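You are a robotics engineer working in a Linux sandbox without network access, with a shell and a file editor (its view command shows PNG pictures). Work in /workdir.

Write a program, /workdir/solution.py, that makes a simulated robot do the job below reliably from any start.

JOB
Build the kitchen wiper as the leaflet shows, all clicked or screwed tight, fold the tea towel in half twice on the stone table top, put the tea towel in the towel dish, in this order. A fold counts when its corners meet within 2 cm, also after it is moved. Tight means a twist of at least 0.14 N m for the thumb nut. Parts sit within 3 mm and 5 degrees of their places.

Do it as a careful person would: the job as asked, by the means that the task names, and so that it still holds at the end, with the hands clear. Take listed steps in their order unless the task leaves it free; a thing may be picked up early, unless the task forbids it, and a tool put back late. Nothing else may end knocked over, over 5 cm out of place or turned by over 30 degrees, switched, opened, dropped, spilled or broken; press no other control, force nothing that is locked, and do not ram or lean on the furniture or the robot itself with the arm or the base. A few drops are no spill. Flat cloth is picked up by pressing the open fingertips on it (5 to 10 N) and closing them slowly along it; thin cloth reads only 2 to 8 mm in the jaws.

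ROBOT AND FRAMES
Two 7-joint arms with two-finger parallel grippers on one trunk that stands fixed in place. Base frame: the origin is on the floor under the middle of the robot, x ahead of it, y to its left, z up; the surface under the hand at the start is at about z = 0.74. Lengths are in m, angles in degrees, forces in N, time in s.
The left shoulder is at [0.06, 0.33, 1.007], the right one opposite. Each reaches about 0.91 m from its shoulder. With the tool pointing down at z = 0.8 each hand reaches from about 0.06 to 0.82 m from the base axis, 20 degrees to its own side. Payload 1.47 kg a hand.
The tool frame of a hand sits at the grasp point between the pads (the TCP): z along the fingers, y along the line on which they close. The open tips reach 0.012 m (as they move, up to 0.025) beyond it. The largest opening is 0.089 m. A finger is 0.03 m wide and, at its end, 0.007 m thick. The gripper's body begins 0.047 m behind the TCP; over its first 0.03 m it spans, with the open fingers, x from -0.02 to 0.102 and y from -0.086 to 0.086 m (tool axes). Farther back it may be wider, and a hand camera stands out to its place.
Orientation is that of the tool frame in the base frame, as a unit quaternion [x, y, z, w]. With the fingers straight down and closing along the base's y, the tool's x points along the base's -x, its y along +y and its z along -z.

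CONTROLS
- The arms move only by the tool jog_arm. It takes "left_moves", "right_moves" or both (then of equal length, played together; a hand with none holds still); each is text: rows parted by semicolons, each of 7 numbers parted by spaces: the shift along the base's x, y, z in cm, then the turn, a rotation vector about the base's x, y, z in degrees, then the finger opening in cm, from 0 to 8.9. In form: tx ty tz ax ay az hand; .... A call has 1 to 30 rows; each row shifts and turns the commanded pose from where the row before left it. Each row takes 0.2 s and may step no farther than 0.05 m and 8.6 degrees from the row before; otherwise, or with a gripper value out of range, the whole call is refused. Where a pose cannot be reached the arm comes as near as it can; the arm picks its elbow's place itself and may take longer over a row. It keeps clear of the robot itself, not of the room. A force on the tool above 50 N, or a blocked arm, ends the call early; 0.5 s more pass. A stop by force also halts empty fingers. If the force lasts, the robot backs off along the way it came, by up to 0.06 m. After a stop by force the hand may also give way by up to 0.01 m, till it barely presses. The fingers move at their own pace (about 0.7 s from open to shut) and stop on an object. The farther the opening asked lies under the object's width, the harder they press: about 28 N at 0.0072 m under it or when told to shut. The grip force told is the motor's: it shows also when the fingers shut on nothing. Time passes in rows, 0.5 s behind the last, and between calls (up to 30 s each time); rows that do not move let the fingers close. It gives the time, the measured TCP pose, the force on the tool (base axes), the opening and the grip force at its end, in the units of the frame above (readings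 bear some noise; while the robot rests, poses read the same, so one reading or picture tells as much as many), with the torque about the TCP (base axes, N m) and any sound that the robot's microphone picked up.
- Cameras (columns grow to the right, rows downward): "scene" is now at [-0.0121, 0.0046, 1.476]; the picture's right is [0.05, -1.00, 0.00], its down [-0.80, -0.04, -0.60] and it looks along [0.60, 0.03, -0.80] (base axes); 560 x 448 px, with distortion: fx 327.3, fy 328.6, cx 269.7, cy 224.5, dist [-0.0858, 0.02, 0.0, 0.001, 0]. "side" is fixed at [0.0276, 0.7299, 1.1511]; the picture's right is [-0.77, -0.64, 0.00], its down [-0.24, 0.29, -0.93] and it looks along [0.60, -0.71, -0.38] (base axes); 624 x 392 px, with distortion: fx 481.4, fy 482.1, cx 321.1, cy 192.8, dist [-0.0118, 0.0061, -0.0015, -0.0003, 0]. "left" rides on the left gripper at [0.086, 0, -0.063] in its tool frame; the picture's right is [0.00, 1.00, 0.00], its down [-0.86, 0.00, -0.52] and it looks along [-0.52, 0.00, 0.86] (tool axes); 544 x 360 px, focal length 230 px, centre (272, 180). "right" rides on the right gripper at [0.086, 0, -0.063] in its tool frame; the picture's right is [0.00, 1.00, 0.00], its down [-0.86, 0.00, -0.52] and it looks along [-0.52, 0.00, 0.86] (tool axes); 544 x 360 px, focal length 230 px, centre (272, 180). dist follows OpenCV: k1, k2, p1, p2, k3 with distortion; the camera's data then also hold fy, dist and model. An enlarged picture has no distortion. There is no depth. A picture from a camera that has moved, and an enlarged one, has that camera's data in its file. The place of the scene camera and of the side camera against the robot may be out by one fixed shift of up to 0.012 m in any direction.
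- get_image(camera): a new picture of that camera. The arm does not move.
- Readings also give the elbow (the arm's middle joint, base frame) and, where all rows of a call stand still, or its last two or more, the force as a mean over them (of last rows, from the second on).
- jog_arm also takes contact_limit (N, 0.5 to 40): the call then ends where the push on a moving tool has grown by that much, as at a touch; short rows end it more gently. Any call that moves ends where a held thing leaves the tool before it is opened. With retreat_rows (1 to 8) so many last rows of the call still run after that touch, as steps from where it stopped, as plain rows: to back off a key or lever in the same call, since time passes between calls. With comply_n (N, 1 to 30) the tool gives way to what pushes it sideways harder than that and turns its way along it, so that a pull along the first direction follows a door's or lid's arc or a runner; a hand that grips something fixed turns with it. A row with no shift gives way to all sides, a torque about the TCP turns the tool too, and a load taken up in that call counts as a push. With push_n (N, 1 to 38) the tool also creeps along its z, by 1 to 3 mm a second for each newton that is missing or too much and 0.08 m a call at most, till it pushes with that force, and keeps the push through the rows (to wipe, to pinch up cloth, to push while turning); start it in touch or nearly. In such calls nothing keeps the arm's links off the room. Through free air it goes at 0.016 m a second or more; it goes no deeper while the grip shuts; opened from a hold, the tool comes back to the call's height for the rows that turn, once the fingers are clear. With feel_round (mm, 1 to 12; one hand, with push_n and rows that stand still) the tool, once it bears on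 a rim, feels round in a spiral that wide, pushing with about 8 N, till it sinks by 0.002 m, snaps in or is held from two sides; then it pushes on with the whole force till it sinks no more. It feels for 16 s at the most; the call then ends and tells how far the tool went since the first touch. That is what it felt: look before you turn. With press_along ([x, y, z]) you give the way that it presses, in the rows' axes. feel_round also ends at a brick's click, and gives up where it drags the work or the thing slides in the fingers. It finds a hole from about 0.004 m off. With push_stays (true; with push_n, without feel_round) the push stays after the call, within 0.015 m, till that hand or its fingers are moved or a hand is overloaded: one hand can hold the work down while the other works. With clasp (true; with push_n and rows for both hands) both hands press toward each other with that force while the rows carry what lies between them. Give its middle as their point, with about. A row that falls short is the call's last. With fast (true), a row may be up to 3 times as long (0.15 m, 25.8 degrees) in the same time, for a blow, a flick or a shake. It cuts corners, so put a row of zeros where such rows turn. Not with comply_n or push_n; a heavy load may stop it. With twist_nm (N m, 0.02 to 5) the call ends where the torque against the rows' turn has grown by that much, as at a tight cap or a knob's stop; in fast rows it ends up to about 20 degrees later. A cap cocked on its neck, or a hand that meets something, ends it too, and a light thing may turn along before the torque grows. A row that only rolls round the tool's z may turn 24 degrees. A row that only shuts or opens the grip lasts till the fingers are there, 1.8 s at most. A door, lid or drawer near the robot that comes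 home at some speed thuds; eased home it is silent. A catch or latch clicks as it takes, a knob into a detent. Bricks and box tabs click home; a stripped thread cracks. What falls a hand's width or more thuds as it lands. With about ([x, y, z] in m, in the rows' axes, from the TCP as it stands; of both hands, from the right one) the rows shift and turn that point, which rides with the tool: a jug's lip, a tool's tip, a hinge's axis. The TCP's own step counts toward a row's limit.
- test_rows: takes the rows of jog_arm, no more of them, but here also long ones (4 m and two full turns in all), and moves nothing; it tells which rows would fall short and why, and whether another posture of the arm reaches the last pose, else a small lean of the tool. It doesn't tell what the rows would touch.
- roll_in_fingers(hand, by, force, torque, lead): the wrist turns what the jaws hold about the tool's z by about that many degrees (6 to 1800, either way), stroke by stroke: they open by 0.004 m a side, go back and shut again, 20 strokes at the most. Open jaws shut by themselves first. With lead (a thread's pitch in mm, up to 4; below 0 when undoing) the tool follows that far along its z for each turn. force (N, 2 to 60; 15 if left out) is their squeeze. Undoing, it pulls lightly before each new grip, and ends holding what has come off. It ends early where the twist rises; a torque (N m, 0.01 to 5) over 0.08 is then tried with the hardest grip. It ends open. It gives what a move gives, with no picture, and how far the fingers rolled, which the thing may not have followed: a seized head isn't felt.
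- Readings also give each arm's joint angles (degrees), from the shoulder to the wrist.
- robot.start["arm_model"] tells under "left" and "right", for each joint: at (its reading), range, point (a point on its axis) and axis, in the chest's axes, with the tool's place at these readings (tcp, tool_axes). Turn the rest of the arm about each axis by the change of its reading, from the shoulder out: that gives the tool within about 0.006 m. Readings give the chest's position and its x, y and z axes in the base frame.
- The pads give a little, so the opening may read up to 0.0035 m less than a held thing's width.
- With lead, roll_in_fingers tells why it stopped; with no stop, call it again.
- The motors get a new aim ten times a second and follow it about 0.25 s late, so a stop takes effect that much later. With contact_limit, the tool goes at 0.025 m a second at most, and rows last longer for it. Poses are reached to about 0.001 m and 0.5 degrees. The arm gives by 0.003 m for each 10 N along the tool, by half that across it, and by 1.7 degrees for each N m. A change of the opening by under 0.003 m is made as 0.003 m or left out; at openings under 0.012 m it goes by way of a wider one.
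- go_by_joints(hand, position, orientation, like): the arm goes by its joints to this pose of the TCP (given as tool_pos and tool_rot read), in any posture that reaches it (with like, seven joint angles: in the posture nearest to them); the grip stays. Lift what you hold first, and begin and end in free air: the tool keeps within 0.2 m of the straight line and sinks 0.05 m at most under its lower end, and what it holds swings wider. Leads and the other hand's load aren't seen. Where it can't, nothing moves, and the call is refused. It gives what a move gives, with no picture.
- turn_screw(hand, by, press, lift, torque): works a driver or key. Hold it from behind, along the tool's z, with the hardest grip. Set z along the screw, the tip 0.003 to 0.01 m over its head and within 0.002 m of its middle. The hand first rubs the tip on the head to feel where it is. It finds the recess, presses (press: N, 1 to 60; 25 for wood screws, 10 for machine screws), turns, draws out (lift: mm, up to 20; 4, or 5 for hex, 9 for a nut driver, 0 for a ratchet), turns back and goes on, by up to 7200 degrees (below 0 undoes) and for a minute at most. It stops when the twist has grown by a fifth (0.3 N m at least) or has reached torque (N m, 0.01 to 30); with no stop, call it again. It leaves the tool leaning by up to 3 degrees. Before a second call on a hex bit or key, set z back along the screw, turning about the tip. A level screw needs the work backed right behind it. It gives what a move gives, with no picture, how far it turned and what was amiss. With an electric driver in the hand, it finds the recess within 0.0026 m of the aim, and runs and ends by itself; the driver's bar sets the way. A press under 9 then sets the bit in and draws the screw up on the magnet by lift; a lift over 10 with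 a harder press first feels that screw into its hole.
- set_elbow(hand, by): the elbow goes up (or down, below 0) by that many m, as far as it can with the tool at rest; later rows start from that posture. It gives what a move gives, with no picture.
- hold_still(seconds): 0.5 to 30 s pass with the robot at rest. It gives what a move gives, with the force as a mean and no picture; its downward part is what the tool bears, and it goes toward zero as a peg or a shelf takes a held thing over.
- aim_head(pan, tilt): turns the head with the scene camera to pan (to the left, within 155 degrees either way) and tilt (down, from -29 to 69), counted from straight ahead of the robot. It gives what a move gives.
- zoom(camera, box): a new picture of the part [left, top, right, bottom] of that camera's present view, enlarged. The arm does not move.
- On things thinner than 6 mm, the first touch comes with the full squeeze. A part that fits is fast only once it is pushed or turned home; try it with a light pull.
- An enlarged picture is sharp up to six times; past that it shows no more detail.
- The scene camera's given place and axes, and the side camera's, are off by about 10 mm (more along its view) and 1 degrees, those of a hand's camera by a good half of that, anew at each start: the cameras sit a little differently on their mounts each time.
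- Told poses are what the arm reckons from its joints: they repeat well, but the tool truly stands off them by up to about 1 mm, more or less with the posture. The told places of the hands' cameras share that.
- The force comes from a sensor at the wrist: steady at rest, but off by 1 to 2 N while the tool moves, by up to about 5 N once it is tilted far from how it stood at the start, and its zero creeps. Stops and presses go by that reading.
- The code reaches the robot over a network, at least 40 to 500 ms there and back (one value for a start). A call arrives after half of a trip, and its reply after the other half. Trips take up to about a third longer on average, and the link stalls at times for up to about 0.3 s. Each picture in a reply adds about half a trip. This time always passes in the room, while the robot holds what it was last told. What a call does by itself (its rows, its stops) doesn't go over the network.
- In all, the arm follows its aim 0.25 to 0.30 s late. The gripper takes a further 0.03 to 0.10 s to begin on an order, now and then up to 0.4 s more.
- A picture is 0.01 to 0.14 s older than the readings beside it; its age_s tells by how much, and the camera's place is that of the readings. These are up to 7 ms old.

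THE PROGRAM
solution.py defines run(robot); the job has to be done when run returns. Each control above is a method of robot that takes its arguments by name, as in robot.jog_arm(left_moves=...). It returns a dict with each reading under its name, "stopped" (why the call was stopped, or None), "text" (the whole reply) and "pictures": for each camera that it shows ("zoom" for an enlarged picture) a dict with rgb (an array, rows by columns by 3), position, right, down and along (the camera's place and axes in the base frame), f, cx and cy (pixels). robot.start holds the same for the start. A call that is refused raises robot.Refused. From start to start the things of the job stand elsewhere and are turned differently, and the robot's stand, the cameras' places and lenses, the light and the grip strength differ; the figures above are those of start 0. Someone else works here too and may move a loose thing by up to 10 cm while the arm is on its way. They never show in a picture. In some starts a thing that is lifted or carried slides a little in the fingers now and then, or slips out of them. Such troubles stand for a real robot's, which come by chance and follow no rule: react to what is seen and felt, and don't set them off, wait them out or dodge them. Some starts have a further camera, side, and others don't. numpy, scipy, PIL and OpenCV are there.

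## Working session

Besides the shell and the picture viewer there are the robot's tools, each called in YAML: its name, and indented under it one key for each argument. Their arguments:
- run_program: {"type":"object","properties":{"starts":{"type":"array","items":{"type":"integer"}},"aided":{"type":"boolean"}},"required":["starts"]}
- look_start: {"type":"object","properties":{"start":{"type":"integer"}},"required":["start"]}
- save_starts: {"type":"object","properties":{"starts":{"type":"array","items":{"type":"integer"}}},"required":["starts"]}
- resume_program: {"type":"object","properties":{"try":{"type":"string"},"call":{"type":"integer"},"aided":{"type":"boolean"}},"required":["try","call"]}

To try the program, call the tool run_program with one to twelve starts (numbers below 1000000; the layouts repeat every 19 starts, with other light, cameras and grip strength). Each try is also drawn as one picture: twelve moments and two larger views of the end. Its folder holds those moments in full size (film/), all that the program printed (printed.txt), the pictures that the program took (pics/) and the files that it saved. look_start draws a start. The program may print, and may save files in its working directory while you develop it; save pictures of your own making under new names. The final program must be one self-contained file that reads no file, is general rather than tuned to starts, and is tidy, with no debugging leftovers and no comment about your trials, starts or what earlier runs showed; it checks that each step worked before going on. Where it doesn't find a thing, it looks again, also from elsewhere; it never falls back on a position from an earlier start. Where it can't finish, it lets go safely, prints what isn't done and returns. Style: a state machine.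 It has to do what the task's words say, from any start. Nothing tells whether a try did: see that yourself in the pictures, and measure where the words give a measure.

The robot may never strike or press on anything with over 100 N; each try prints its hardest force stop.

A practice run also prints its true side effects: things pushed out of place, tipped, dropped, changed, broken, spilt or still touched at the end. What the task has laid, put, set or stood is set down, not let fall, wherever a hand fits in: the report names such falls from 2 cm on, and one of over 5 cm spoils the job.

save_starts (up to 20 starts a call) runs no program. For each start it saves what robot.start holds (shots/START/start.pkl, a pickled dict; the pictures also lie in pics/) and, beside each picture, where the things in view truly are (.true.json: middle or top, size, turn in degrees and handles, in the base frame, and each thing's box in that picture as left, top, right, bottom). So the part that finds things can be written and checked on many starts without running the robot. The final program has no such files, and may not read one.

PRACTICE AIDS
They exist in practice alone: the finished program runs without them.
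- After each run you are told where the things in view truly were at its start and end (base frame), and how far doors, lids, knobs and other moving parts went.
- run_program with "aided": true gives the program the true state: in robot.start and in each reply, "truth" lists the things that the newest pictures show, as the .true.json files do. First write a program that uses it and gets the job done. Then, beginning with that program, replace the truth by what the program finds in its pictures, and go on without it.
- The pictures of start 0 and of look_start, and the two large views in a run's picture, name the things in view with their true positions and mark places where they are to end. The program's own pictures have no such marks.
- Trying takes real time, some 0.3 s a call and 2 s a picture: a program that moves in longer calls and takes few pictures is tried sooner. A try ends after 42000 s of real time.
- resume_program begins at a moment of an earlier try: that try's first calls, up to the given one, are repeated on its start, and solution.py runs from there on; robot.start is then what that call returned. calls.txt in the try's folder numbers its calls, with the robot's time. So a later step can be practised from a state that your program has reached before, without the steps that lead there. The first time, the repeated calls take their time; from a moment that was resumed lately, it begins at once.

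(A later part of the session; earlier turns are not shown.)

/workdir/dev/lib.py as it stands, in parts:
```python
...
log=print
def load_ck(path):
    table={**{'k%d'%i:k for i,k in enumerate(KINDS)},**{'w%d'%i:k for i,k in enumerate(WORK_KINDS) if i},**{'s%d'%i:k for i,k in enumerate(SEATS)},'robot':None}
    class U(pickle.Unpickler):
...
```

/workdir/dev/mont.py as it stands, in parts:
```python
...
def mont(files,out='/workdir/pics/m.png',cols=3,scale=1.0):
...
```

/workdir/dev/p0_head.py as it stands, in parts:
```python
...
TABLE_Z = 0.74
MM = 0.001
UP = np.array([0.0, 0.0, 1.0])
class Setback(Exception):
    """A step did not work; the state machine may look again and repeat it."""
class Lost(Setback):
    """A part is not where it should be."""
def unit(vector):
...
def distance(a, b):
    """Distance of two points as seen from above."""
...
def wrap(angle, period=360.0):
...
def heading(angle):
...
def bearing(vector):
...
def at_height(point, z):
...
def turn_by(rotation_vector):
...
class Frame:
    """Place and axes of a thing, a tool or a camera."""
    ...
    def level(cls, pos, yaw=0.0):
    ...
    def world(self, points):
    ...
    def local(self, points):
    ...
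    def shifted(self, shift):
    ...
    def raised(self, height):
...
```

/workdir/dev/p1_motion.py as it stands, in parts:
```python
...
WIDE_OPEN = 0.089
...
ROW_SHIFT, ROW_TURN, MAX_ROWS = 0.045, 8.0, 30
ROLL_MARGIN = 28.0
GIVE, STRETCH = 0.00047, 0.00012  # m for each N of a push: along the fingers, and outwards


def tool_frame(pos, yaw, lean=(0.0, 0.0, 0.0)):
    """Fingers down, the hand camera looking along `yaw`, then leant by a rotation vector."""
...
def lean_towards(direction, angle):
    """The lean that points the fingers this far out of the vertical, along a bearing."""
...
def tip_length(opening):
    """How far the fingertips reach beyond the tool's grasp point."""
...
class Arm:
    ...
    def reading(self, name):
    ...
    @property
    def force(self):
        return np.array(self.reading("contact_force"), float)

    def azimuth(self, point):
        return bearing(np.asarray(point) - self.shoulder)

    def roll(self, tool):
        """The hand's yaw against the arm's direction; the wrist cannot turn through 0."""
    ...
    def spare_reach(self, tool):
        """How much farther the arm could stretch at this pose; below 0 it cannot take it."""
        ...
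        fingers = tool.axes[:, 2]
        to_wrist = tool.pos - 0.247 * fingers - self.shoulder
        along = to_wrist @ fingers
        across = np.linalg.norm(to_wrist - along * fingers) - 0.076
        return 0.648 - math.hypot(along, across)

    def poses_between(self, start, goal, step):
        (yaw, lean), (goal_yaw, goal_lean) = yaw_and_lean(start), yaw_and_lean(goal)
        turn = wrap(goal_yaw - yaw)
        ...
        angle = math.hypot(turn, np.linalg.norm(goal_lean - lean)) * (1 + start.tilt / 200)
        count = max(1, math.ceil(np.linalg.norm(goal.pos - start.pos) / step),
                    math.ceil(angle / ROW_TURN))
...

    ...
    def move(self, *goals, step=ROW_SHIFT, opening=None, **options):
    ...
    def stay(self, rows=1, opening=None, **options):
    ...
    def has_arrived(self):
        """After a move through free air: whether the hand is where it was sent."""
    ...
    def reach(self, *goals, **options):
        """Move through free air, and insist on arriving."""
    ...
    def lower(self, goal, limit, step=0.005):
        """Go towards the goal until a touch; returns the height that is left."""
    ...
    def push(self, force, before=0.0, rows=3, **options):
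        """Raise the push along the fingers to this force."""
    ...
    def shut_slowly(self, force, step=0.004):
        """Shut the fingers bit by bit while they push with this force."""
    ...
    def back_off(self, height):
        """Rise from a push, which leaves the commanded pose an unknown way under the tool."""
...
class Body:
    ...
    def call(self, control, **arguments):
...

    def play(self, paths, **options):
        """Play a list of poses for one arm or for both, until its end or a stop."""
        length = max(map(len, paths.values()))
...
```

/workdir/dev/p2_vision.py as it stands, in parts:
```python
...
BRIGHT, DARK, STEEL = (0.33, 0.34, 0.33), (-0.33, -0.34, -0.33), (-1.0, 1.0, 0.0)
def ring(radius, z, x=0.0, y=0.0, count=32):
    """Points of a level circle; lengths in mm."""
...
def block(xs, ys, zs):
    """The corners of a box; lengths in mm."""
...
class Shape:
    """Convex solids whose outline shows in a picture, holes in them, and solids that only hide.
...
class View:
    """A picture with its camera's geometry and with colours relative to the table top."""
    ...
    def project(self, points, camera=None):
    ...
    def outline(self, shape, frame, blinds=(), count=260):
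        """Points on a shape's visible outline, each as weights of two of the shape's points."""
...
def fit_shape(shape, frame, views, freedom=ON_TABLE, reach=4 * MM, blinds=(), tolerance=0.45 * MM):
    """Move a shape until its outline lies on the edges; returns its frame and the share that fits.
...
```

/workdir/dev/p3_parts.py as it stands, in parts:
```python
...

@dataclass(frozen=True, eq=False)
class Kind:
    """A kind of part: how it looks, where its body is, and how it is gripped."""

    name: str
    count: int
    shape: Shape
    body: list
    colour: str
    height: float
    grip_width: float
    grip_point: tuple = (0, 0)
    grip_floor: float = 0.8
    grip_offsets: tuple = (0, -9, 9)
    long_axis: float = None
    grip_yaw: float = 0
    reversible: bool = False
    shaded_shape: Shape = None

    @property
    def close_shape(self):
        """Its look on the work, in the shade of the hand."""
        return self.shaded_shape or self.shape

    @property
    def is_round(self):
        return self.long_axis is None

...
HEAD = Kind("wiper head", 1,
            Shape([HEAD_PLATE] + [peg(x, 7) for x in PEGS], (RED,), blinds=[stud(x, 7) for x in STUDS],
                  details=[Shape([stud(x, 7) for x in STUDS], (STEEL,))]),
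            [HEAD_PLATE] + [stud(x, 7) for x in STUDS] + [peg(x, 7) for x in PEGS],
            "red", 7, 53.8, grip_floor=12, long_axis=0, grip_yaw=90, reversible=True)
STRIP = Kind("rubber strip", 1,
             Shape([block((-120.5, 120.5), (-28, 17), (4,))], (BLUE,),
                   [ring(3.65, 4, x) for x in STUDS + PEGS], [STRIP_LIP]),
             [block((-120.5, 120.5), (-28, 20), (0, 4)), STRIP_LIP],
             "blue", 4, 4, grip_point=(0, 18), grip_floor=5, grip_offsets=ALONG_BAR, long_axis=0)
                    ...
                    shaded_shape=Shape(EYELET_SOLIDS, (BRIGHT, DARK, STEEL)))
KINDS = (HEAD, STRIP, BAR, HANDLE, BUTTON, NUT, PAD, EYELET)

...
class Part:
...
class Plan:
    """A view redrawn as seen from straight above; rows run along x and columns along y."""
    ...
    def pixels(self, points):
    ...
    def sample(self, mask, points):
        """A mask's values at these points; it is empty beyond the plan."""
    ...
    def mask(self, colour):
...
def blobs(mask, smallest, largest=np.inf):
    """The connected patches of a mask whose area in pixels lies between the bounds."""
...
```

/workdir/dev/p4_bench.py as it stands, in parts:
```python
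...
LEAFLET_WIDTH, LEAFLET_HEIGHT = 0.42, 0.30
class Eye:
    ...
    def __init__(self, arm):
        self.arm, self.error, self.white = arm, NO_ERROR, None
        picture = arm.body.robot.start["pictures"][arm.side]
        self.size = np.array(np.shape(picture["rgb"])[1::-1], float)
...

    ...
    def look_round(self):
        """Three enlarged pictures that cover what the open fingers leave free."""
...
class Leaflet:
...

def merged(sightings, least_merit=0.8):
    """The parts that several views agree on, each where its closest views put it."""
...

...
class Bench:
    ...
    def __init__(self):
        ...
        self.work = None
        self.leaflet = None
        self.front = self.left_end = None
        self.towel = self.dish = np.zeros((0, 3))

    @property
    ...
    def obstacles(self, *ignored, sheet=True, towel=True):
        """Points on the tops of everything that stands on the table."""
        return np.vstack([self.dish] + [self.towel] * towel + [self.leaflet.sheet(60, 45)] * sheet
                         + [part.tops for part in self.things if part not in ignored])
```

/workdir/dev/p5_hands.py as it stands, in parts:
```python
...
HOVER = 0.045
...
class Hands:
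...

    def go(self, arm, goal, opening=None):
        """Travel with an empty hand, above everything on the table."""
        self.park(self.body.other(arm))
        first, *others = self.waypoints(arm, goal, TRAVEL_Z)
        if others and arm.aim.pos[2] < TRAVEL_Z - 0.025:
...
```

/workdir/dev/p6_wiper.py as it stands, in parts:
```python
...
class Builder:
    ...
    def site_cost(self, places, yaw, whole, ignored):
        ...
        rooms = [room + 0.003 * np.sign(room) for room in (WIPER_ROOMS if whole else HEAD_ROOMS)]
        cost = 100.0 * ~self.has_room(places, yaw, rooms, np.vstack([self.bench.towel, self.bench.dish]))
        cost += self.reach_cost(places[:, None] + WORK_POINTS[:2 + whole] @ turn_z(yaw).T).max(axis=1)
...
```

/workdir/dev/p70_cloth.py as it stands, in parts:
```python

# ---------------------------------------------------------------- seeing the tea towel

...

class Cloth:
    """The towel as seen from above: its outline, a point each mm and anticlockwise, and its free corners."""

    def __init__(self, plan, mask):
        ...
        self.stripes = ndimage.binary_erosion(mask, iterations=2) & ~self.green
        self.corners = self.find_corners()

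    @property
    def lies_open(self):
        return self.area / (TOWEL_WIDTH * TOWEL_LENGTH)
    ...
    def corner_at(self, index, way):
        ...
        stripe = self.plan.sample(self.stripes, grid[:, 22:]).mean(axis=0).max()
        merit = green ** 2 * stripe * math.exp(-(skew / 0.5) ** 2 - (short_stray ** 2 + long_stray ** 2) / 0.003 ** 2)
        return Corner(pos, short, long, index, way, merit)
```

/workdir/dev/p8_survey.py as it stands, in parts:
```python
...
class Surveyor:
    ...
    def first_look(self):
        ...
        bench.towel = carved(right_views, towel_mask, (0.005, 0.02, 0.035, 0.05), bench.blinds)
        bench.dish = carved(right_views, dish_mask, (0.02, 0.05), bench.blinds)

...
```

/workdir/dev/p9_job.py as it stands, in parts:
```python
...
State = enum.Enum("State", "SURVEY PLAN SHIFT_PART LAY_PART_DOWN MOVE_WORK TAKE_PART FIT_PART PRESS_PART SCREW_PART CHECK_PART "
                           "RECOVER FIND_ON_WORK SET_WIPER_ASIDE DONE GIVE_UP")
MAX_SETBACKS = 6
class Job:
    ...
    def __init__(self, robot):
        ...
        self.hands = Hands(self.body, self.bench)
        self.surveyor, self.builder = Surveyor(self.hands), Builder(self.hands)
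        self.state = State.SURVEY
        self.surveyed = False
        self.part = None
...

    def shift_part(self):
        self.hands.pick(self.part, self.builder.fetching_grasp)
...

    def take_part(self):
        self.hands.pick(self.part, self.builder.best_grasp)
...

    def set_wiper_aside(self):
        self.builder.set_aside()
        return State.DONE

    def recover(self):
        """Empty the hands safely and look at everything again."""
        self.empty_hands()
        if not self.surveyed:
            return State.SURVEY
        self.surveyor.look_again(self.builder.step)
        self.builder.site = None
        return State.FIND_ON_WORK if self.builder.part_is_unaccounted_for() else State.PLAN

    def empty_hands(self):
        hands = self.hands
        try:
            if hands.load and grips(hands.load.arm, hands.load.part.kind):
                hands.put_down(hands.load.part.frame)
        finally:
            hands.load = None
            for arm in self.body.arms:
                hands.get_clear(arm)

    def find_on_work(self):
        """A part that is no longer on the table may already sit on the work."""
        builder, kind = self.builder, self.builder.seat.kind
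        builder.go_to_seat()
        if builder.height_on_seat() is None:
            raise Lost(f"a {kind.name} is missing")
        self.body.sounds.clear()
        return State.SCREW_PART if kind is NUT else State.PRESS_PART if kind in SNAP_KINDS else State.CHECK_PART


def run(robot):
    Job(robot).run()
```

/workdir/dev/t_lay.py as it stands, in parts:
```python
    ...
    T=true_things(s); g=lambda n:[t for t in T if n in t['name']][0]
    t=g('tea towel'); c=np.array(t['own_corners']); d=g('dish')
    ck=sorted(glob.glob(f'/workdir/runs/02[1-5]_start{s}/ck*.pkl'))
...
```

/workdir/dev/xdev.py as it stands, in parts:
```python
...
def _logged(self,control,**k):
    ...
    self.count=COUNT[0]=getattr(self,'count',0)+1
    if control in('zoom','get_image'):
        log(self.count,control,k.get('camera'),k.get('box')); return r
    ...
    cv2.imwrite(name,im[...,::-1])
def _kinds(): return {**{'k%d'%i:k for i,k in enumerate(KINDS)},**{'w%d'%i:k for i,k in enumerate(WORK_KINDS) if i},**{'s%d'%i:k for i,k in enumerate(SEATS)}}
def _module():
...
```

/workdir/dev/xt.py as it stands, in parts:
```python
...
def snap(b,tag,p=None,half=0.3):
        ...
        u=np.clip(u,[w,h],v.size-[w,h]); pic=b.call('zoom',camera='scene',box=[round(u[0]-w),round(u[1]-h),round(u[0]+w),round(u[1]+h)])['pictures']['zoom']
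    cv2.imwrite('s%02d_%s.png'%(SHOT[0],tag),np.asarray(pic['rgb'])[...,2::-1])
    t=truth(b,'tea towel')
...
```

View /workdir/pics/m.png

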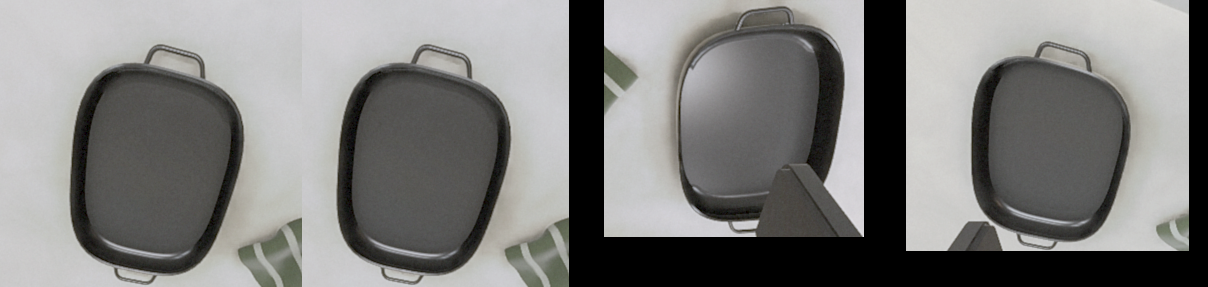

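```bash
cd /workdir/dev && python3 - <<'E'
from sub import *
sub('p1_motion.py',
("""    def poses_between(self, start, goal, step):
""","""    def balls(self, tool):
        \"\"\"Middles of balls that together cover the forearm and the hand, with the elbow up.\"\"\"
        fingers = tool.axes[:, 2]
        flange = tool.pos - HAND * fingers
        wrist = flange - WRIST * unit(np.cross(np.cross(fingers, flange - self.shoulder), fingers))
        line, length = unit(wrist - self.shoulder), np.linalg.norm(wrist - self.shoulder)
        along = (UPPER_ARM ** 2 - FOREARM ** 2 + length ** 2) / (2 * length)
        elbow = self.shoulder + along * line + math.sqrt(max(UPPER_ARM ** 2 - along ** 2, 0)) * unit(UP - line[2] * line)
        return np.vstack([np.linspace(elbow, wrist, 7), np.linspace(flange, tool.pos - 0.08 * fingers, 4),
                          tool.world([[0.06, 0, -0.09], [0, 0.008, -0.07], [0, -0.008, -0.07]])])

    def poses_between(self, start, goal, step, least=1):
"""),
("count = max(1, math.ceil(","count = max(least, math.ceil("),
("tool.pos - 0.247 * fingers - self.shoulder","tool.pos - HAND * fingers - self.shoulder"),
("""- 0.076
        return 0.648 - math.hypot""","""- WRIST
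        return UPPER_ARM + FOREARM - math.hypot"""),
("""ROLL_MARGIN = 28.0
""","""ROLL_MARGIN = 28.0
UPPER_ARM, FOREARM, WRIST, HAND = 0.297, 0.351, 0.076, 0.247
"""),
("""    def force(self):
        return np.array(self.reading("contact_force"), float)
""","""    def force(self):
        return np.array(self.reading("contact_force"), float)

    @property
    def torque(self):
        return np.array(self.reading("torque"), float)
"""),
("""    def play(self, paths, **options):
""","""    def move_together(self, stages, step=ROW_SHIFT, **options):
        \"\"\"Move the arms in step through stages; each stage gives a pose for each of them.\"\"\"
        paths = {arm: [arm.aim] for arm in stages[0]}
        for stage in stages:
            count = max(len(arm.poses_between(paths[arm][-1], goal, step)) for arm, goal in stage.items())
            for arm, goal in stage.items():
                paths[arm] += arm.poses_between(paths[arm][-1], goal, step, count)
        return self.play({arm: poses[1:] for arm, poses in paths.items()}, **options)

    def play(self, paths, **options):
"""))
sub('p3_parts.py',
("""KINDS = (HEAD, STRIP""","""DISH_SOLID = np.vstack([ring(radius, z, x, y, 24) for x, y in itertools.product((-57, 57), (-20, 20))
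                        for radius, z in ((77, 33), (77, 30), (63, 0))])
DISH = Kind("towel dish", 1, Shape([DISH_SOLID], (DARK,), play=1.5 * MM),
            [DISH_SOLID, block((-160, 160), (-35, 35), (28, 36))], "black", 33, 194, long_axis=0, reversible=True)
KINDS = (HEAD, STRIP"""))
sub('p4_bench.py',
("""def merged(sightings""","""def find_dish(views, blinds):
    points = carved(views, dish_mask, (0.02,), blinds)[:, :2]
    if len(points) > 1000:
        guess = Frame.level(at_height(points.mean(axis=0), TABLE_Z), bearing(np.linalg.eigh(np.cov(points.T))[1][:, 1]))
        frame, merit = fit_shape(DISH.shape, guess, views, reach=0.02, blinds=blinds)
        log("dish", frame.pos, frame.yaw, merit)
        if merit > 0.5:
            return Part(DISH, frame)
    raise Lost("the towel dish was not found")


def merged(sightings"""),
("""        self.leaflet = None
        self.front = self.left_end = None
        self.towel = self.dish = np.zeros((0, 3))
""","""        self.leaflet = self.dish = None
        self.front = self.left_end = None
        self.towel = np.zeros((0, 3))
"""),
("""        return np.vstack([self.dish] + [self.towel] * towel + [self.leaflet.sheet(60, 45)] * sheet
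                         + [part.tops for part in self.things if part not in ignored])""",
"""        return np.vstack([self.towel] * towel + [self.leaflet.sheet(60, 45)] * sheet
                         + [part.tops for part in [*self.things, self.dish] if part and part not in ignored])"""))
sub('p6_wiper.py',("np.vstack([self.bench.towel, self.bench.dish])","np.vstack([self.bench.towel, self.bench.dish.tops])"))
sub('p8_survey.py',("carved(right_views, dish_mask, (0.02, 0.05), bench.blinds)","find_dish(right_views, bench.blinds)"))
sub('p5_hands.py',
('''    def go(self, arm, goal, opening=None):
        """Travel with an empty hand, above everything on the table."""
        self.park(self.body.other(arm))
''','''    def go(self, arm, goal, opening=None, alone=True):
        """Travel with an empty hand, above everything on the table."""
        if alone:
            self.park(self.body.other(arm))
'''))
sub('p70_cloth.py',("(skew / 0.5)","(skew / 0.65)"),
("""class Cloth:
""",'''@dataclass
class Edge:
    """An edge of the towel that runs along the outline from one free corner to the next."""

    ends: tuple
    is_short: bool

    @property
    def length(self):
        return TOWEL_WIDTH if self.is_short else TOWEL_LENGTH

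    @property
    def depth(self):
        """How far the towel reaches back from this edge."""
        return TOWEL_WIDTH + TOWEL_LENGTH - self.length

    @property
    def middle(self):
        return (self.ends[0].pos + self.ends[1].pos) / 2

    @property
    def chord(self):
        return self.ends[1].pos - self.ends[0].pos


class Cloth:
'''),
("""        self.corners = self.find_corners()
""","""        self.corners = self.find_corners()
        self.edges = self.find_edges()
"""))
open('p70_cloth.py','a').write('''
    def find_edges(self):
        edges = []
        for first, second in zip(self.corners, self.corners[1:] + self.corners[:1]):
            edge = Edge((first, second), first.way == 1)
            way_round = (second.index - first.index) % len(self.outline) * MM
            if first.way != second.way and 0.6 < way_round / edge.length < 1.15:
                edges.append(edge)
        return edges

    def border(self, point, direction):
        """Where the way from a point on the towel leaves it."""
        way = point + np.arange(0, 0.4, MM / 2)[:, None] * direction
        return way[np.argmin(self.plan.sample(self.mask, way))]

    def box(self, side):
        """The corners of the four straight lines round a folded towel, anticlockwise from the ends of one side."""
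        middle, _, angle = cv2.minAreaRect((self.outline[:, :2] / MM).astype(np.float32))
        lines = []
        for turn in (-90, 0, 90, 180):
            outwards = heading(side + wrap(angle - side, 90) + turn)
            out, along = ((self.outline - at_height(middle, 0) * MM) @ axis for axis in (outwards, left_of(outwards)))
            lines.append(fitted_line(self.outline[(out > 0) & (abs(along) < 0.75 * abs(along).max())])[:2])
        return np.array([crossing(*line, *next_line) for line, next_line in zip(lines, lines[1:] + lines[:1])])
''')
E
cat > p71_towel.py <<'E'


# ---------------------------------------------------------------- handling cloth

NO_LEAN = np.zeros(3)
ARM_GAP = 0.135
PINCH_OPENING, PINCH_FORCE = 0.035, 8
DRAG, LANDING = 0.045, 0.007


def fingertips(opening):
    """The corners of the fingers' ends, in the tool frame."""
    half = opening / 2 / MM + 7
    return block((-15, 15), (-half, half), (tip_length(opening) / MM,))


def tip_of(tool, opening=0.0):
    """The middle of the fingertips, at the height of their lowest edge."""
    tips = tool.world(fingertips(opening))
    return at_height(tips.mean(axis=0), tips[:, 2].min())


def tip_frame(tip, yaw, lean=NO_LEAN, opening=0.0):
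    tool = tool_frame(np.zeros(3), yaw, lean)
    return tool.shifted(tip - tip_of(tool, opening))


def reaching(arm, tip, yaw, lean=NO_LEAN):
    """The pose with shut fingertips at a point, leant outwards as far as the arm needs it; else None."""
    for extra in range(0, 50, 3):
        pose = tip_frame(tip, yaw, lean + lean_towards(arm.azimuth(tip), extra))
        if can_take(arm, pose):
            return pose
        if arm.spare_reach(pose) == -1:
            break
    return None


def arms_gap(stage):
    """The distance between the two arms' middle lines when they have these poses."""
    balls = [arm.balls(pose) for arm, pose in stage.items()]
    return spatial.distance.cdist(*balls).min() if len(balls) == 2 else np.inf


@dataclass
class Pinch:
    """Where and how a hand gathers a ridge of cloth; the ridge runs along `yaw`."""

    arm: Arm
    tip: np.ndarray
    yaw: float
    pitch: float
    opening: float

    @property
    def pose(self):
        return tip_frame(self.tip, self.yaw, lean_towards(self.yaw, self.pitch), self.opening)

    @property
    def cost(self):
        return abs(self.pitch) / 10 + abs(self.arm.roll(self.pose) - 180) / 90


@dataclass
class Hold:
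    """One hand or two on an edge or a crease of the towel.

    A stage of its way is (x, y, z, line, span, tilt): the middle between the fingertips, the bearing
    from the first hand to the second, their distance, and the fingers' lean to the left of that line.
    """

    pinches: list
    line: float
    span: float
    drop: float
    crosswise: bool = False

    @property
    def arms(self):
        return [pinch.arm for pinch in self.pinches]

    @property
    def start(self):
        tips = [pinch.tip for pinch in self.pinches]
        return np.array([*np.mean(tips, axis=0) + 0.03 * UP, self.line, min(distance(tips[0], tips[-1]), self.span), 0.0])

    def poses(self, stage):
        """The hands' poses at a stage, or None if one of them is out of reach."""
        line, span, tilt = stage[3:]
        splay = np.clip((0.2 - span) / 0.004, 0, 20) * (len(self.pinches) - 1)
        poses = {}
        for pinch, side in zip(self.pinches, (-1, 1)):
            yaw = line + 90 * self.crosswise + 180 * round((pinch.yaw - self.line - 90 * self.crosswise) / 180)
            poses[pinch.arm] = reaching(pinch.arm, stage[:3] + side * span / 2 * heading(line), yaw,
                                        lean_towards(line + 90, tilt) + lean_towards(line, -side * splay))
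        return poses if all(poses.values()) else None

    def way(self, *stages):
        """The poses at short steps through the stages."""
        yield self.poses(stages[0])
        for start, end in zip(stages, stages[1:]):
            count = math.ceil(max(np.linalg.norm((end - start)[:3]) / 0.06, *abs(end - start)[[3, 5]] / 15, 1))
            yield from map(self.poses, np.linspace(start, end, count + 1)[1:])


@dataclass
class Lay:
    """A way to lay hanging cloth down: the hands move along `course` and finish at `end`."""

    hold: Hold
    end: np.ndarray
    course: float
    line: float
    tilt: float = 0.0

    def stages(self, span):
        """Hanging free, halfway down and landed."""
        hold, tilt = self.hold, self.tilt * np.sign(wrap(self.line - self.course))
        hanging = self.end - (hold.drop + DRAG) * heading(self.course) + (hold.drop + 0.015) * UP
        return [np.array([*hanging + share * (self.end - hanging), self.line, span, lean])
                for share, lean in ((0, 0), (0.5, 0), (1, tilt))]

    @property
    def lift(self):
        start = self.hold.start
        hanging = self.stages(start[4])[0]
        return [start, np.array([*at_height(start, min(hanging[2], start[2] + 0.15)), *start[3:]]), hanging]

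    def footprint(self, width):
        """Points on the place where the cloth will lie."""
        along, across = np.meshgrid(np.linspace(-self.hold.drop, 0.025, 16), np.linspace(-width / 2, width / 2, 16))
        return Frame.level(self.end, self.course).world(np.c_[along.ravel(), across.ravel(), 0 * along.ravel()])


class ClothHands:
    """Pinches, slides, hangs and lays down cloth."""

    def __init__(self, hands):
        self.hands, self.bench, self.body = hands, hands.bench, hands.body
        self.cloth = None
        self.obstacles = None

    def is_free(self, stage, opening=0.0):
        """Whether the hands keep clear of each other and of the things on the table."""
        return bool(stage) and arms_gap(stage) > ARM_GAP and all(
            hand_gaps(pose, opening, self.obstacles).min() > 0.008 for pose in stage.values())

    def is_passable(self, way):
        before = None
        for stage in way:
            if not self.is_free(stage) or (before and any(
                    abs(arm.roll(stage[arm]) - arm.roll(before[arm])) > 90 for arm in stage)):
                return False
            before = stage
        return True

    def pinches(self, arm, tip, ridge, pitches=(0, 8, -8, 14, -14, 20, -20), opening=PINCH_OPENING):
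        """The ways in which a hand can pinch at a place, with its camera to either side."""
        found = []
        for turn, sign in ((0, 1), (180, -1)):
            ways = (Pinch(arm, at_height(tip, CLOTH_Z), ridge + turn, sign * pitch, opening) for pitch in pitches)
            found += itertools.islice((way for way in ways if can_take(arm, way.pose.raised(HOVER))
                                       and self.is_free({arm: way.pose}, opening)), 1)
        return sorted(found, key=lambda pinch: pinch.cost)

    def pairs(self, tips, ridges):
        """The ways in which the two hands can pinch at two places, best first."""
        pairs = [pair for arms in (self.body.arms, self.body.arms[::-1])
                 for pair in itertools.product(*map(self.pinches, arms, tips, ridges))
                 if arms_gap({pair[0].arm: self.aside(*pair), pair[1].arm: pair[1].pose}) > ARM_GAP]
        return sorted(pairs, key=lambda pair: sum(pinch.cost - 10 * pinch.tip[1] * pinch.arm.shoulder[1] for pinch in pair))

    @staticmethod
    def aside(pinch, other):
        """The pose in which a hand that has pinched leaves room for the other one."""
        tilt = np.clip((0.24 - distance(pinch.tip, other.tip)) / 0.003, 0, 30)
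        lean = lean_towards(pinch.yaw, pinch.pitch) + lean_towards(bearing(other.tip - pinch.tip), tilt)
        return reaching(pinch.arm, pinch.tip + 0.008 * UP, pinch.yaw, lean) or pinch.pose.raised(0.008)

    def hover(self, arm, pose, opening, alone):
        """Bring a hand over the towel, and make sure that the towel still lies as it was seen."""
        self.hands.go(arm, pose.raised(HOVER), opening, alone)
        place = at_height(tip_of(pose, opening), CLOTH_Z)
        plan = Plan(self.hands.eyes[arm].look([place], 0.09), place - 0.08, place + 0.08, CLOTH_Z, 2 * MM,
                    self.bench.blinds + self.bench.dish.solids)
        cloth = self.cloth
        points, green = plan.points(plan.seen), plan.mask("green")[plan.seen]
        inside = cloth.plan.sample(ndimage.binary_erosion(cloth.green, iterations=4), points)
        outside = ~cloth.plan.sample(ndimage.binary_dilation(cloth.mask, iterations=6), points)
        mismatch = np.mean((inside & ~green) | (outside & green))
        log("  hover", round(mismatch, 3))
        if mismatch > 0.12:
            raise Lost("the towel has been moved")

    def touch_down(self, arm, pose, force):
        if arm.lower(pose.raised(-0.005), force) > 0.017:
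            raise Lost("the fingers met something on their way to the towel")

    def pinch(self, pinch, force=PINCH_FORCE):
        """Press both fingertips evenly on the cloth and shut them along it."""
        arm = pinch.arm
        arm.reach(pinch.pose.raised(0.015))
        arm.stay(2)
        idle_force, idle_torque = arm.force, arm.torque
        self.touch_down(arm, pinch.pose, 3)
        arm.push(force)
        for _ in range(4):
            tip, load = tip_of(arm.aim, pinch.opening), arm.force - idle_force
            torque = arm.torque - idle_torque - np.cross(tip - arm.aim.pos, load)
            uneven = torque @ heading(pinch.yaw) / max(load[2], 1) / (pinch.opening / 2 + 0.0035)
            log("  uneven", round(uneven, 2), (tip - pinch.tip) * 1000)
            if abs(uneven) < 0.45:
                break
            turn = turn_by(0.7 * np.clip(uneven, -1, 1) * heading(pinch.yaw))
            arm.move(Frame(tip + turn @ (arm.aim.pos - tip), turn @ arm.aim.axes), push_n=force)
            arm.stay(2, push_n=force)
        arm.shut_slowly(force)
        arm.back_off(0.006)
        self.check_grip([arm], "did not pinch up the towel")

    def take(self, hold):
        """Make the pinches of a hold, one hand after the other."""
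        first, *others = hold.pinches
        self.hover(first.arm, first.pose, first.opening, alone=True)
        self.pinch(first)
        for second in others:
            first.arm.move(self.aside(first, second), step=0.01)
            self.hands.go(second.arm, second.pose.raised(HOVER), second.opening, alone=False)
            self.pinch(second)

    @staticmethod
    def check_grip(arms, failure="lost the towel"):
        for arm in arms:
            if not arm.holds_something:
                raise Lost(f"the {arm.side} hand {failure}")

    def follow(self, hold, stages, step):
        way = [stage for stage in hold.way(*stages) if stage]
        stopped = self.body.move_together(way, step)["stopped"]
        self.check_grip(hold.arms)
        if stopped or not all([arm.has_arrived() for arm in hold.arms]):
            raise Setback("the towel did not get where it was carried")

    def stretch(self, hold, stage):
        """Draw the hands apart until the cloth between them is taut; returns their distance."""
        near, taut = stage.copy(), stage.copy()
        near[4], taut[4] = max(stage[4], hold.span - 0.012), hold.span + 0.012
        self.follow(hold, [near], 0.01)
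        self.body.move_together([hold.poses(taut) or hold.poses(near)], 0.002, contact_limit=2)
        span = distance(*(tip_of(arm.pose) for arm in hold.arms))
        log("  span", round(span, 4), round(hold.span, 4))
        return span

    def hang_and_lay(self, lay):
        hold = lay.hold
        self.follow(hold, lay.lift, 0.025)
        span = self.stretch(hold, lay.lift[-1]) if len(hold.pinches) == 2 else 0.0
        shot(self.body, "hang")
        self.follow(hold, lay.stages(span), 0.012)
        shot(self.body, "laid")

    def release(self, arms):
        """Open the fingers a little and draw them off the cloth along their length."""
        for arm in arms:
            arm.opening = arm.width + 0.012
        self.body.play({arm: [arm.aim] for arm in arms})
        for back, up in ((0.035, 0.0), (0.0, 0.03)):
            self.body.move_together([{arm: arm.aim.shifted(up * UP - back * arm.aim.axes[:, 2]) for arm in arms}], 0.01)

    def presses(self, arm, start, end):
        """The poses with which shut fingers can slide cloth from one place to another, best first."""
        found = []
        for roll, tilt in itertools.product((180, 120, 240), (0, 15, 30)):
            yaw, lean = arm.azimuth(start) + roll, lean_towards(arm.azimuth(start), tilt)
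            poses = [tip_frame(at_height(point, CLOTH_Z), yaw, lean) for point in (start, end)]
            if all(can_take(arm, pose.raised(HOVER)) and self.is_free({arm: pose}) for pose in poses):
                found.append((tilt + abs(roll - 180) / 10, arm, *poses))
        return found

    def slide(self, *strokes):
        """Slide places on the towel over the table, each from a start to an end, a hand for each."""
        ways = [way for arms in (self.body.arms, self.body.arms[::-1])
                for way in itertools.product(*(self.presses(arm, *stroke) for arm, stroke in zip(arms, strokes)))
                if arms_gap({arm: pose for _, arm, pose, _ in way}) > ARM_GAP + 0.02]
        if not ways:
            return False
        way = min(ways, key=lambda way: sum(cost + 50 * distance(pose.pos, arm.shoulder) for cost, arm, pose, _ in way))
        for index, (_, arm, start, _) in enumerate(way):
            self.hover(arm, start, 0.0, alone=index == 0)
        for _, arm, start, _ in way:
            arm.reach(start.raised(0.015))
            self.touch_down(arm, start, 2)
        self.body.play({arm: [arm.aim] * 2 for _, arm, _, _ in way}, push_n=4)
        self.body.move_together([{arm: arm.aim.shifted(end.pos - start.pos) for _, arm, start, end in way}],
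                                0.004 if len(way) == 2 else 0.01, push_n=4)
        for _, arm, _, _ in way:
            arm.back_off(0.04)
        return True
E
cat > p72_fold.py <<'E'


# ---------------------------------------------------------------- folding the tea towel

CORNER_INSET, EDGE_INSET = 0.027, 0.02
RIDGE_OPENING, RIDGE_PITCH, TUFT = 0.05, 12, 0.028


class Folder:
    """Knows how the towel is spread, folded and put away."""

    def __init__(self, hands):
        self.hands, self.bench, self.body = hands, hands.bench, hands.body
        self.fingers = ClothHands(hands)
        self.arm = hands.body.right
        self.place = None
        self.folds, self.crease = 0, None
        self.smoothings = 0

    @property
    def cloth(self):
        return self.fingers.cloth

    def views_of(self, place):
        """Pictures of a place from two sides, each taken from as near as the right hand gets."""
        views = []
        for offset in (-0.12, 0.06):
            over = at_height(place, 1.06) + offset * heading(90)
            beyond = max(0.0, distance(over, self.arm.shoulder) - 0.6)
            azimuth = self.arm.azimuth(over)
            lean = lean_towards(azimuth, min(30.0, beyond / 0.006))
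            lookout = tool_frame(over - beyond * heading(azimuth), max(90.0, azimuth + 50), lean)
            self.hands.go(self.arm, lookout, WIDE_OPEN)
            views += self.hands.eyes[self.arm].look_round()
        return views

    def cloth_in(self, views, place, blinds, z=CLOTH_Z):
        """The towel, if the views show all of it."""
        low, high = np.maximum(place[:2] - 0.4, (self.bench.front - 0.1, -1)), place[:2] + 0.4
        plan = functools.reduce(Plan.take_in, [Plan(view, low, high, z, MM, blinds) for view in views])
        patches = blobs(towel_mask(plan) & plan.seen, 0.005 / MM ** 2)
        return Cloth(plan, max(patches, key=np.sum)) if patches else None

    def look(self):
        """Find the towel where it was left, or else anywhere on the table."""
        bench = self.bench
        middle = bench.front + 0.2
        places = [bench.towel.mean(axis=0) if self.place is None else self.place,
                  *(np.array([middle, y, TABLE_Z]) for y in (0.0, -0.35, 0.2))]
        for place in places:
            for _ in range(2):
                cloth = self.cloth_in(self.views_of(place), place, bench.blinds + bench.dish.solids)
                if cloth and distance(cloth.middle, place) < 0.12:
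                    self.fingers.cloth, self.place = cloth, cloth.middle
                    self.fingers.obstacles = bench.obstacles(towel=False)
                    seen(self.body, cloth)
                    return
                if cloth is None:
                    break
                place = cloth.middle
        raise Lost("the tea towel was not found")

    def find_dish(self):
        self.bench.dish = find_dish(self.views_of(self.bench.dish.middle), self.bench.blinds)

    def best_lay(self, holds, width, cost, courses, tilt=0.0, usable=lambda lay: True):
        """The cheapest way to lay the towel on a free place that one of the holds can go."""
        bench = self.bench
        things = spatial.cKDTree(thinned(bench.obstacles(sheet=False, towel=False))[:, :2])
        ends = np.stack(np.meshgrid(bench.front + np.arange(0.03, 0.5, 0.015), np.arange(-0.3, 0.3, 0.03),
                                    TABLE_Z + LANDING), axis=-1).reshape(-1, 3)
        lays = []
        for hold, turn in itertools.product(holds, range(-180, 180, 15)):
            for course in courses(hold):
                options = [Lay(hold, end, course + turn, hold.line + turn, tilt) for end in ends]
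                prints = options[0].footprint(width) + (ends - ends[0])[:, None]
                ahead, across, _ = np.moveaxis(bench.leaflet.foot.local(prints), -1, 0)
                free = ((prints[..., 0] > bench.front) & (prints[..., 1] < bench.left_end)
                        & ((ahead < -0.035) | (abs(across) > LEAFLET_WIDTH / 2 + 0.035))).all(axis=1)
                costs = cost(prints, course + turn) + abs(turn) / 180 + sum(pinch.cost for pinch in hold.pinches) / 3
                lays += [(costs[index], options[index], prints[index]) for index in np.flatnonzero(free)]
        tried = 0
        for _, lay, footprint in sorted(lays, key=lambda option: option[0]):
            if things.query(footprint[:, :2])[0].min() < 0.035:
                continue
            stages = lay.stages(lay.hold.span)
            if all(self.fingers.is_passable(lay.hold.way(*part)) for part in ([stages[-1]], stages, lay.lift)) and usable(lay):
                log("  lay", lay.end, round(lay.course), round(lay.line), "tried", tried)
                self.place = footprint.mean(axis=0)
                return lay
            tried += 1
            if tried > 600:
                break
        return None

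    def middle_cost(self, prints, best_course, course):
        """How far each footprint is from where both hands reach it well, and from the best course."""
        middles = prints.mean(axis=1)
        farthest = np.maximum(prints[..., 0].max(axis=1) - 0.62, 0)
        nearest = np.maximum(max(0.36, self.bench.front + 0.03) - prints[..., 0].min(axis=1), 0)
        return abs(middles[:, 1]) / 0.15 + (farthest + nearest) / 0.05 + abs(wrap(course - best_course)) / 30

    def spread(self, edge):
        """Hang the towel from the ends of an edge and lay it down flat; returns whether the hands can."""
        tips, ridges = [], []
        for corner in edge.ends:
            along, inwards = (corner.short, corner.long) if edge.is_short else (corner.long, corner.short)
            tips.append(corner.pos + CORNER_INSET * along + EDGE_INSET * inwards)
            ridges.append(bearing(along) + 90)
        span = edge.length - 2 * CORNER_INSET - PINCH_OPENING
        holds = [Hold(list(pair), bearing(tips[1] - tips[0]), span, edge.depth - EDGE_INSET, crosswise=True)
                 for pair in self.fingers.pairs(tips, ridges)[:2]]
        lay = self.best_lay(holds, edge.length, lambda prints, course: self.middle_cost(prints, 0, course),
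                            lambda hold: [hold.line - 90])
        if lay:
            self.fingers.take(lay.hold)
            self.fingers.hang_and_lay(lay)
            self.fingers.release(lay.hold.arms)
        return bool(lay)

    def draw_nearer(self, edge):
        """Slide an edge by its leading corner to where both hands reach it."""
        shift = at_height((min(edge.middle[0], 0.64, self.bench.front + 0.3), 0.0), CLOTH_Z) - edge.middle
        corner = max(edge.ends, key=lambda corner: corner.pos @ shift)
        start = corner.pos + EDGE_INSET * (corner.short + corner.long)
        slack = (edge.length - np.linalg.norm(edge.chord)) * unit(corner.pos - edge.middle)
        for share in (1, 0.7, 0.4):
            if self.fingers.slide((start, start + share * (shift + slack / 2))):
                self.place = self.place + share * shift / 2
                return True
        return False

    def shake_out(self):
        """Lift the towel by one corner, or by its farthest point, and lay it down anew."""
        cloth = self.cloth
        farthest = cloth.outline[np.argmax(np.linalg.norm(cloth.outline - cloth.middle, axis=1))]
        points = [corner.pos + 0.024 * (corner.short + corner.long) for corner in cloth.corners]
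        for point in points + [farthest + 0.03 * unit(cloth.middle - farthest), cloth.middle]:
            ridge = bearing(point - cloth.middle)
            holds = [Hold([pinch], ridge + 90, 0.0, 0.4, crosswise=True)
                     for arm in self.body.arms for pinch in self.fingers.pinches(arm, point, ridge)]
            lay = self.best_lay(holds, 0.18, lambda prints, course: self.middle_cost(prints, course, course),
                                lambda hold: [hold.line - 90])
            if lay:
                self.fingers.take(lay.hold)
                self.fingers.hang_and_lay(lay)
                return self.fingers.release(lay.hold.arms)
        raise Setback("no hand can get at the tea towel")

    def slack_lines(self):
        """The edges and diagonals of the spread towel that fall short of their length, worst first."""
        corners, diagonal = self.cloth.corners, math.hypot(TOWEL_WIDTH, TOWEL_LENGTH)
        lines = [(edge.ends, edge.length, 0.003 if edge.is_short else 0.005) for edge in self.cloth.edges]
        lines += [(corners[first::2], diagonal, 0.009) for first in (0, 1)]
        slacks = [((length - distance(ends[0].pos, ends[1].pos)) / allowed, ends, length) for ends, length, allowed in lines]
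        log("  slack", [round(1000 * (length - distance(ends[0].pos, ends[1].pos)), 1) for ends, length, _ in lines])
        return [line[1:] for line in sorted(slacks, key=lambda line: -line[0]) if line[0] > 1 + self.smoothings / 3]

    def smooth(self, ends, length):
        """Slide two corners apart until the cloth between them is taut; returns whether the hands can."""
        strokes = []
        for corner, other in (ends, ends[::-1]):
            start = corner.pos + EDGE_INSET * (corner.short + corner.long)
            pull = (length - distance(corner.pos, other.pos)) / 2 + 0.003
            strokes.append((start, start + pull * unit(corner.pos - other.pos)))
        return self.fingers.slide(*strokes)

    def fold_lengthwise(self):
        """Lift the towel by its long middle line and lay it down doubled; returns whether the hands can."""
        edges = [edge for edge in self.cloth.edges if edge.is_short]
        tips = [edge.middle + 0.024 * left_of(unit(edge.chord)) for edge in edges]
        holds = [Hold(list(pair), bearing(tips[1] - tips[0]), TOWEL_LENGTH - 0.048, (TOWEL_WIDTH - PINCH_OPENING) / 2)
                 for pair in self.fingers.pairs(tips, [bearing(edge.chord) + 90 for edge in edges])]
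        lay = self.best_lay(holds, TOWEL_LENGTH, lambda prints, course: self.middle_cost(prints, 180, course),
                            lambda hold: [hold.line - 90, hold.line + 90], tilt=45)
        if lay:
            self.fingers.take(lay.hold)
            self.fingers.hang_and_lay(lay)
            self.fingers.release(lay.hold.arms)
            self.folds, self.crease = 1, lay.course
        return bool(lay)

    def size(self):
        """The folded towel's length along its crease and its depth from it."""
        box = self.cloth.box(self.crease)
        sides = np.linalg.norm(np.roll(box, -1, axis=0) - box, axis=1)
        log("  size", sides * 1000)
        return sides[::2].mean(), sides[1::2].mean()

    def grip_ridge(self, pinch):
        """Put the open fingers round a standing ridge, just off the table, and shut them."""
        arm = pinch.arm
        arm.reach(pinch.pose.raised(0.03), opening=pinch.opening)
        self.fingers.touch_down(arm, pinch.pose, 1)
        arm.move(arm.pose.raised(0.004))
        arm.stay(opening=0.0)
        self.fingers.check_grip([arm], "missed the ridge of the towel")

    def fold_crosswise(self):
        """Gather a ridge across the doubled towel, lift it by that ridge and lay it down."""
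        fingers = self.fingers
        _, _, first, second = self.cloth.box(self.crease)
        middle, inwards = (first + second) / 2, left_of(unit(first - second))
        crease = self.cloth.border(middle - 0.06 * inwards, -inwards)
        pinches = fingers.pinches(self.arm, crease + 0.021 * inwards, bearing(inwards), (RIDGE_PITCH,), RIDGE_OPENING)
        holds = [Hold([replace(pinch, tip=(crease + middle) / 2, pitch=0.0)], pinch.yaw, 0.0, TOWEL_LENGTH / 2 - TUFT)
                 for pinch in pinches]
        lay = self.best_lay(holds, TOWEL_WIDTH / 2, lambda prints, course: self.middle_cost(prints, course, course),
                            lambda hold: [hold.line - 90, hold.line + 90])
        if not lay:
            return False
        pinch = pinches[[hold is lay.hold for hold in holds].index(True)]
        fingers.hover(self.arm, pinch.pose, pinch.opening, alone=True)
        fingers.pinch(pinch, 10)
        self.arm.stay(opening=RIDGE_OPENING)
        self.arm.move(self.arm.aim.raised(0.03))
        shot(self.body, "ridge")
        self.grip_ridge(lay.hold.pinches[0])
        fingers.hang_and_lay(lay)
        fingers.release([self.arm])
        self.folds, self.crease = 2, lay.course
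        return True
E
python3 - <<'E'
from sub import *
sub('p9_job.py',
('''"RECOVER FIND_ON_WORK SET_WIPER_ASIDE DONE GIVE_UP")''','''"RECOVER FIND_ON_WORK SET_WIPER_ASIDE FIND_DISH LOOK_AT_TOWEL SPREAD_TOWEL SMOOTH_TOWEL "
                           "FOLD_LENGTHWISE FOLD_CROSSWISE STOW_TOWEL DONE GIVE_UP")'''),
("""Builder(self.hands)
""","""Builder(self.hands)
        self.folder = Folder(self.hands)
"""),
("""        self.builder.set_aside()
        return State.DONE
""","""        self.builder.set_aside()
        return State.FIND_DISH

    def find_dish(self):
        self.folder.find_dish()
        return State.LOOK_AT_TOWEL

    def look_at_towel(self):
        \"\"\"Choose what to do next from how the towel lies.\"\"\"
        folder = self.folder
        folder.look()
        if folder.folds:
            folder.size()
            return State.FOLD_CROSSWISE if folder.folds == 1 else State.STOW_TOWEL
        if len(folder.cloth.edges) == 4 and folder.cloth.lies_open > 0.8:
            return State.SMOOTH_TOWEL
        return State.SPREAD_TOWEL

    def spread_towel(self):
        folder = self.folder
        folder.smoothings = 0
        edges = sorted(folder.cloth.edges, key=lambda edge: -min(corner.merit for corner in edge.ends))
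        if not any(map(folder.spread, edges)) and not any(map(folder.draw_nearer, edges)):
            folder.shake_out()
        return State.LOOK_AT_TOWEL

    def smooth_towel(self):
        folder = self.folder
        if not any(folder.smooth(*line) for line in folder.slack_lines()):
            return State.FOLD_LENGTHWISE
        folder.smoothings += 1
        return State.LOOK_AT_TOWEL

    def fold_lengthwise(self):
        return State.LOOK_AT_TOWEL if self.folder.fold_lengthwise() else State.SPREAD_TOWEL

    def fold_crosswise(self):
        return State.LOOK_AT_TOWEL if self.folder.fold_crosswise() else State.GIVE_UP

    def stow_towel(self):
        return State.DONE
"""))
E
cat > xj.py <<'E'
import traceback
SHOT=[0]
def corners(b):
    t=truth(b,'tea towel')
    return (np.array(t[0]['own_corners']),t[0]) if t else (None,None)
def shot(b,tag):
    if not SHOTS: return
    SHOT[0]+=1; cam='side' if 'side' in b.robot.start['pictures'] and SHOTS=='side' else 'scene'
    v=View(b.call('get_image',camera=cam)['pictures'][cam]); c,t=corners(b)
    p=np.mean([a.pose.pos for a in b.arms if a.holds_something] or [b.right.pose.pos],axis=0)
    if c is not None: p=(p+c.mean(axis=0))/2
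    u=v.project(p); w=min(0.25*v.focal/v.camera.local(p)[2],v.size[1]/1.6-1); h=w*.8
    u=np.clip(u,[w,h],v.size-[w,h]); pic=b.call('zoom',camera=cam,box=[round(u[0]-w),round(u[1]-h),round(u[0]+w),round(u[1]+h)])['pictures']['zoom']
    cv2.imwrite('s%02d_%s.png'%(SHOT[0],tag),cv2.resize(np.asarray(pic['rgb'])[...,2::-1],(480,384),interpolation=cv2.INTER_AREA))
def seen(b,cl):
    SHOT[0]+=1; pl=cl.plan; im=np.clip(pl.raw*200,0,255).astype(np.uint8); im[~pl.seen]=0
    for q in pl.pixels(cl.outline[::2]).round().astype(int): im[q[1],q[0]]=(255,255,0)
    P=lambda p:tuple(pl.pixels(p).round().astype(int).tolist())
    for k in cl.corners:
        cv2.line(im,P(k.pos),P(k.pos+0.02*k.short),(255,0,0),1); cv2.line(im,P(k.pos),P(k.pos+0.02*k.long),(0,0,255),1)
    c,t=corners(b); txt='%.2f '%cl.lies_open
    if t:
        for i,q in enumerate(c): cv2.circle(im,P(q),2,[(255,0,0),(0,255,255),(0,0,255),(255,0,255)][i],-1)
        D=lambda i,j:round(1000*np.linalg.norm(c[i]-c[j])); d=[D(0,1),D(2,3),D(1,2),D(0,3),D(0,2),D(1,3)]
        log('RESULT seen',cl.middle[:2].round(3),'open %.2f/%.2f'%(cl.lies_open,t['lies_open']),'merits',[round(float(k.merit),2) for k in cl.corners],'edges',len(cl.edges),'true',d,'top',round(t['top_z']*1000-740)); txt+=str(d)
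    m=np.array(P(cl.middle)); h=220; im=np.pad(im,((h,h),(h,h),(0,0)))[m[1]+20:m[1]+2*h-20,m[0]:m[0]+2*h]
    im=np.ascontiguousarray(im[::-1,::-1]); cv2.putText(im,txt,(4,394),0,0.5,(255,0,0),1); cv2.imwrite('s%02d_seen.png'%SHOT[0],im[...,::-1])
def _wrap(name):
    f=getattr(Job,name)
    def g(self):
        if name in CKS and hasattr(self.body,'count'):
            keep=self.folder.fingers.cloth; self.folder.fingers.cloth=None; save(self,self.body,name); self.folder.fingers.cloth=keep
        log('STATE',name,self.builder.step,self.part.kind.name if self.part and name in('shift_part','take_part') else '')
        if name==STOP[0]:
            STOP[1]-=1
            if STOP[1]<0: return State.DONE
        try: r=f(self)
        except Setback as e:
            log('SETBACK',e)
            if STOP[2]: shot(self.body,'setback'); print(e); return State.DONE
            raise
        if name in('survey','recover'): report(self.body,self.bench)
        return r
    setattr(Job,name,g)
CKS=('plan','recover','look_at_towel','set_wiper_aside','find_dish')
for _s in State:
    if hasattr(Job,_s.name.lower()): _wrap(_s.name.lower())
def run(robot):
    job=load(CK,robot) if CK else Job(robot)
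    if CK:
        job.state=State[job.state.name]
        if not hasattr(job.bench,'left_end') or job.bench.left_end is None: job.bench.left_end=0.62
        if not isinstance(job.bench.dish,Part): job.bench.dish=Part(DISH,Frame.level(at_height(job.bench.dish.mean(axis=0),TABLE_Z)))
        if not hasattr(job,'folder'): job.folder=Folder(job.hands)
        for a,b in ((job,Job.__new__(Job)),(job.folder,Folder(job.hands))):
            for k,v in b.__dict__.items(): a.__dict__.setdefault(k,v)
        if FIRST: job.state=State[FIRST]
    job.run()
E
cat > xo.py <<'E'
SHOTS='side'; STOP=['look_at_towel',2,True]; FIRST='FIND_DISH'
E
sed -i "s/def _kinds(): return {/def _kinds(): return {'dish':DISH,/" xdev.py; sed -i "s/table={\*\*{'k%d'/table={'dish':DISH,**{'k%d'/" lib.py; echo "def shot(*a): pass
def seen(*a): pass" >> lib.py
cat > res.sh <<'E'
#!/bin/bash
# res.sh run : short log + montage
cd /workdir/runs/$1; awk '/STATE (find_dish|look_at_towel)/{f=1} f' log.txt | grep -v -e '^[0-9]* zoom' -e get_image -e CHECKPOINT | grep -e '^[A-Z ]' -e '^dish' -e reach -e "left the" -e short | cut -c1-${2:-200}; grep CHECKPOINT log.txt | awk '/towel|dish/{printf "%s ",$2}'; echo; tail -3 printed.txt | cut -c1-200; cd /workdir/dev; python3 mont.py ${3:-4} ${4:-0.9} ../runs/$1/s[0-9]*.png
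E
ls ../runs/026_start6/ck*; CK=026_start6/ck0470.pkl ./mk.sh xdev.py xj.py xo.py; python3 -c "
from lib import *
j=load_ck('026_start6/ck0470.pkl'); print(j.state,j.body.count,j.bench.__dict__.keys())"
```

```text
../runs/026_start6/ck0470.pkl
../runs/026_start6/ck0510.pkl
State.PLAN 470 dict_keys(['parts', 'work', 'leaflet', 'front', 'left_end', 'towel', 'dish'])
```

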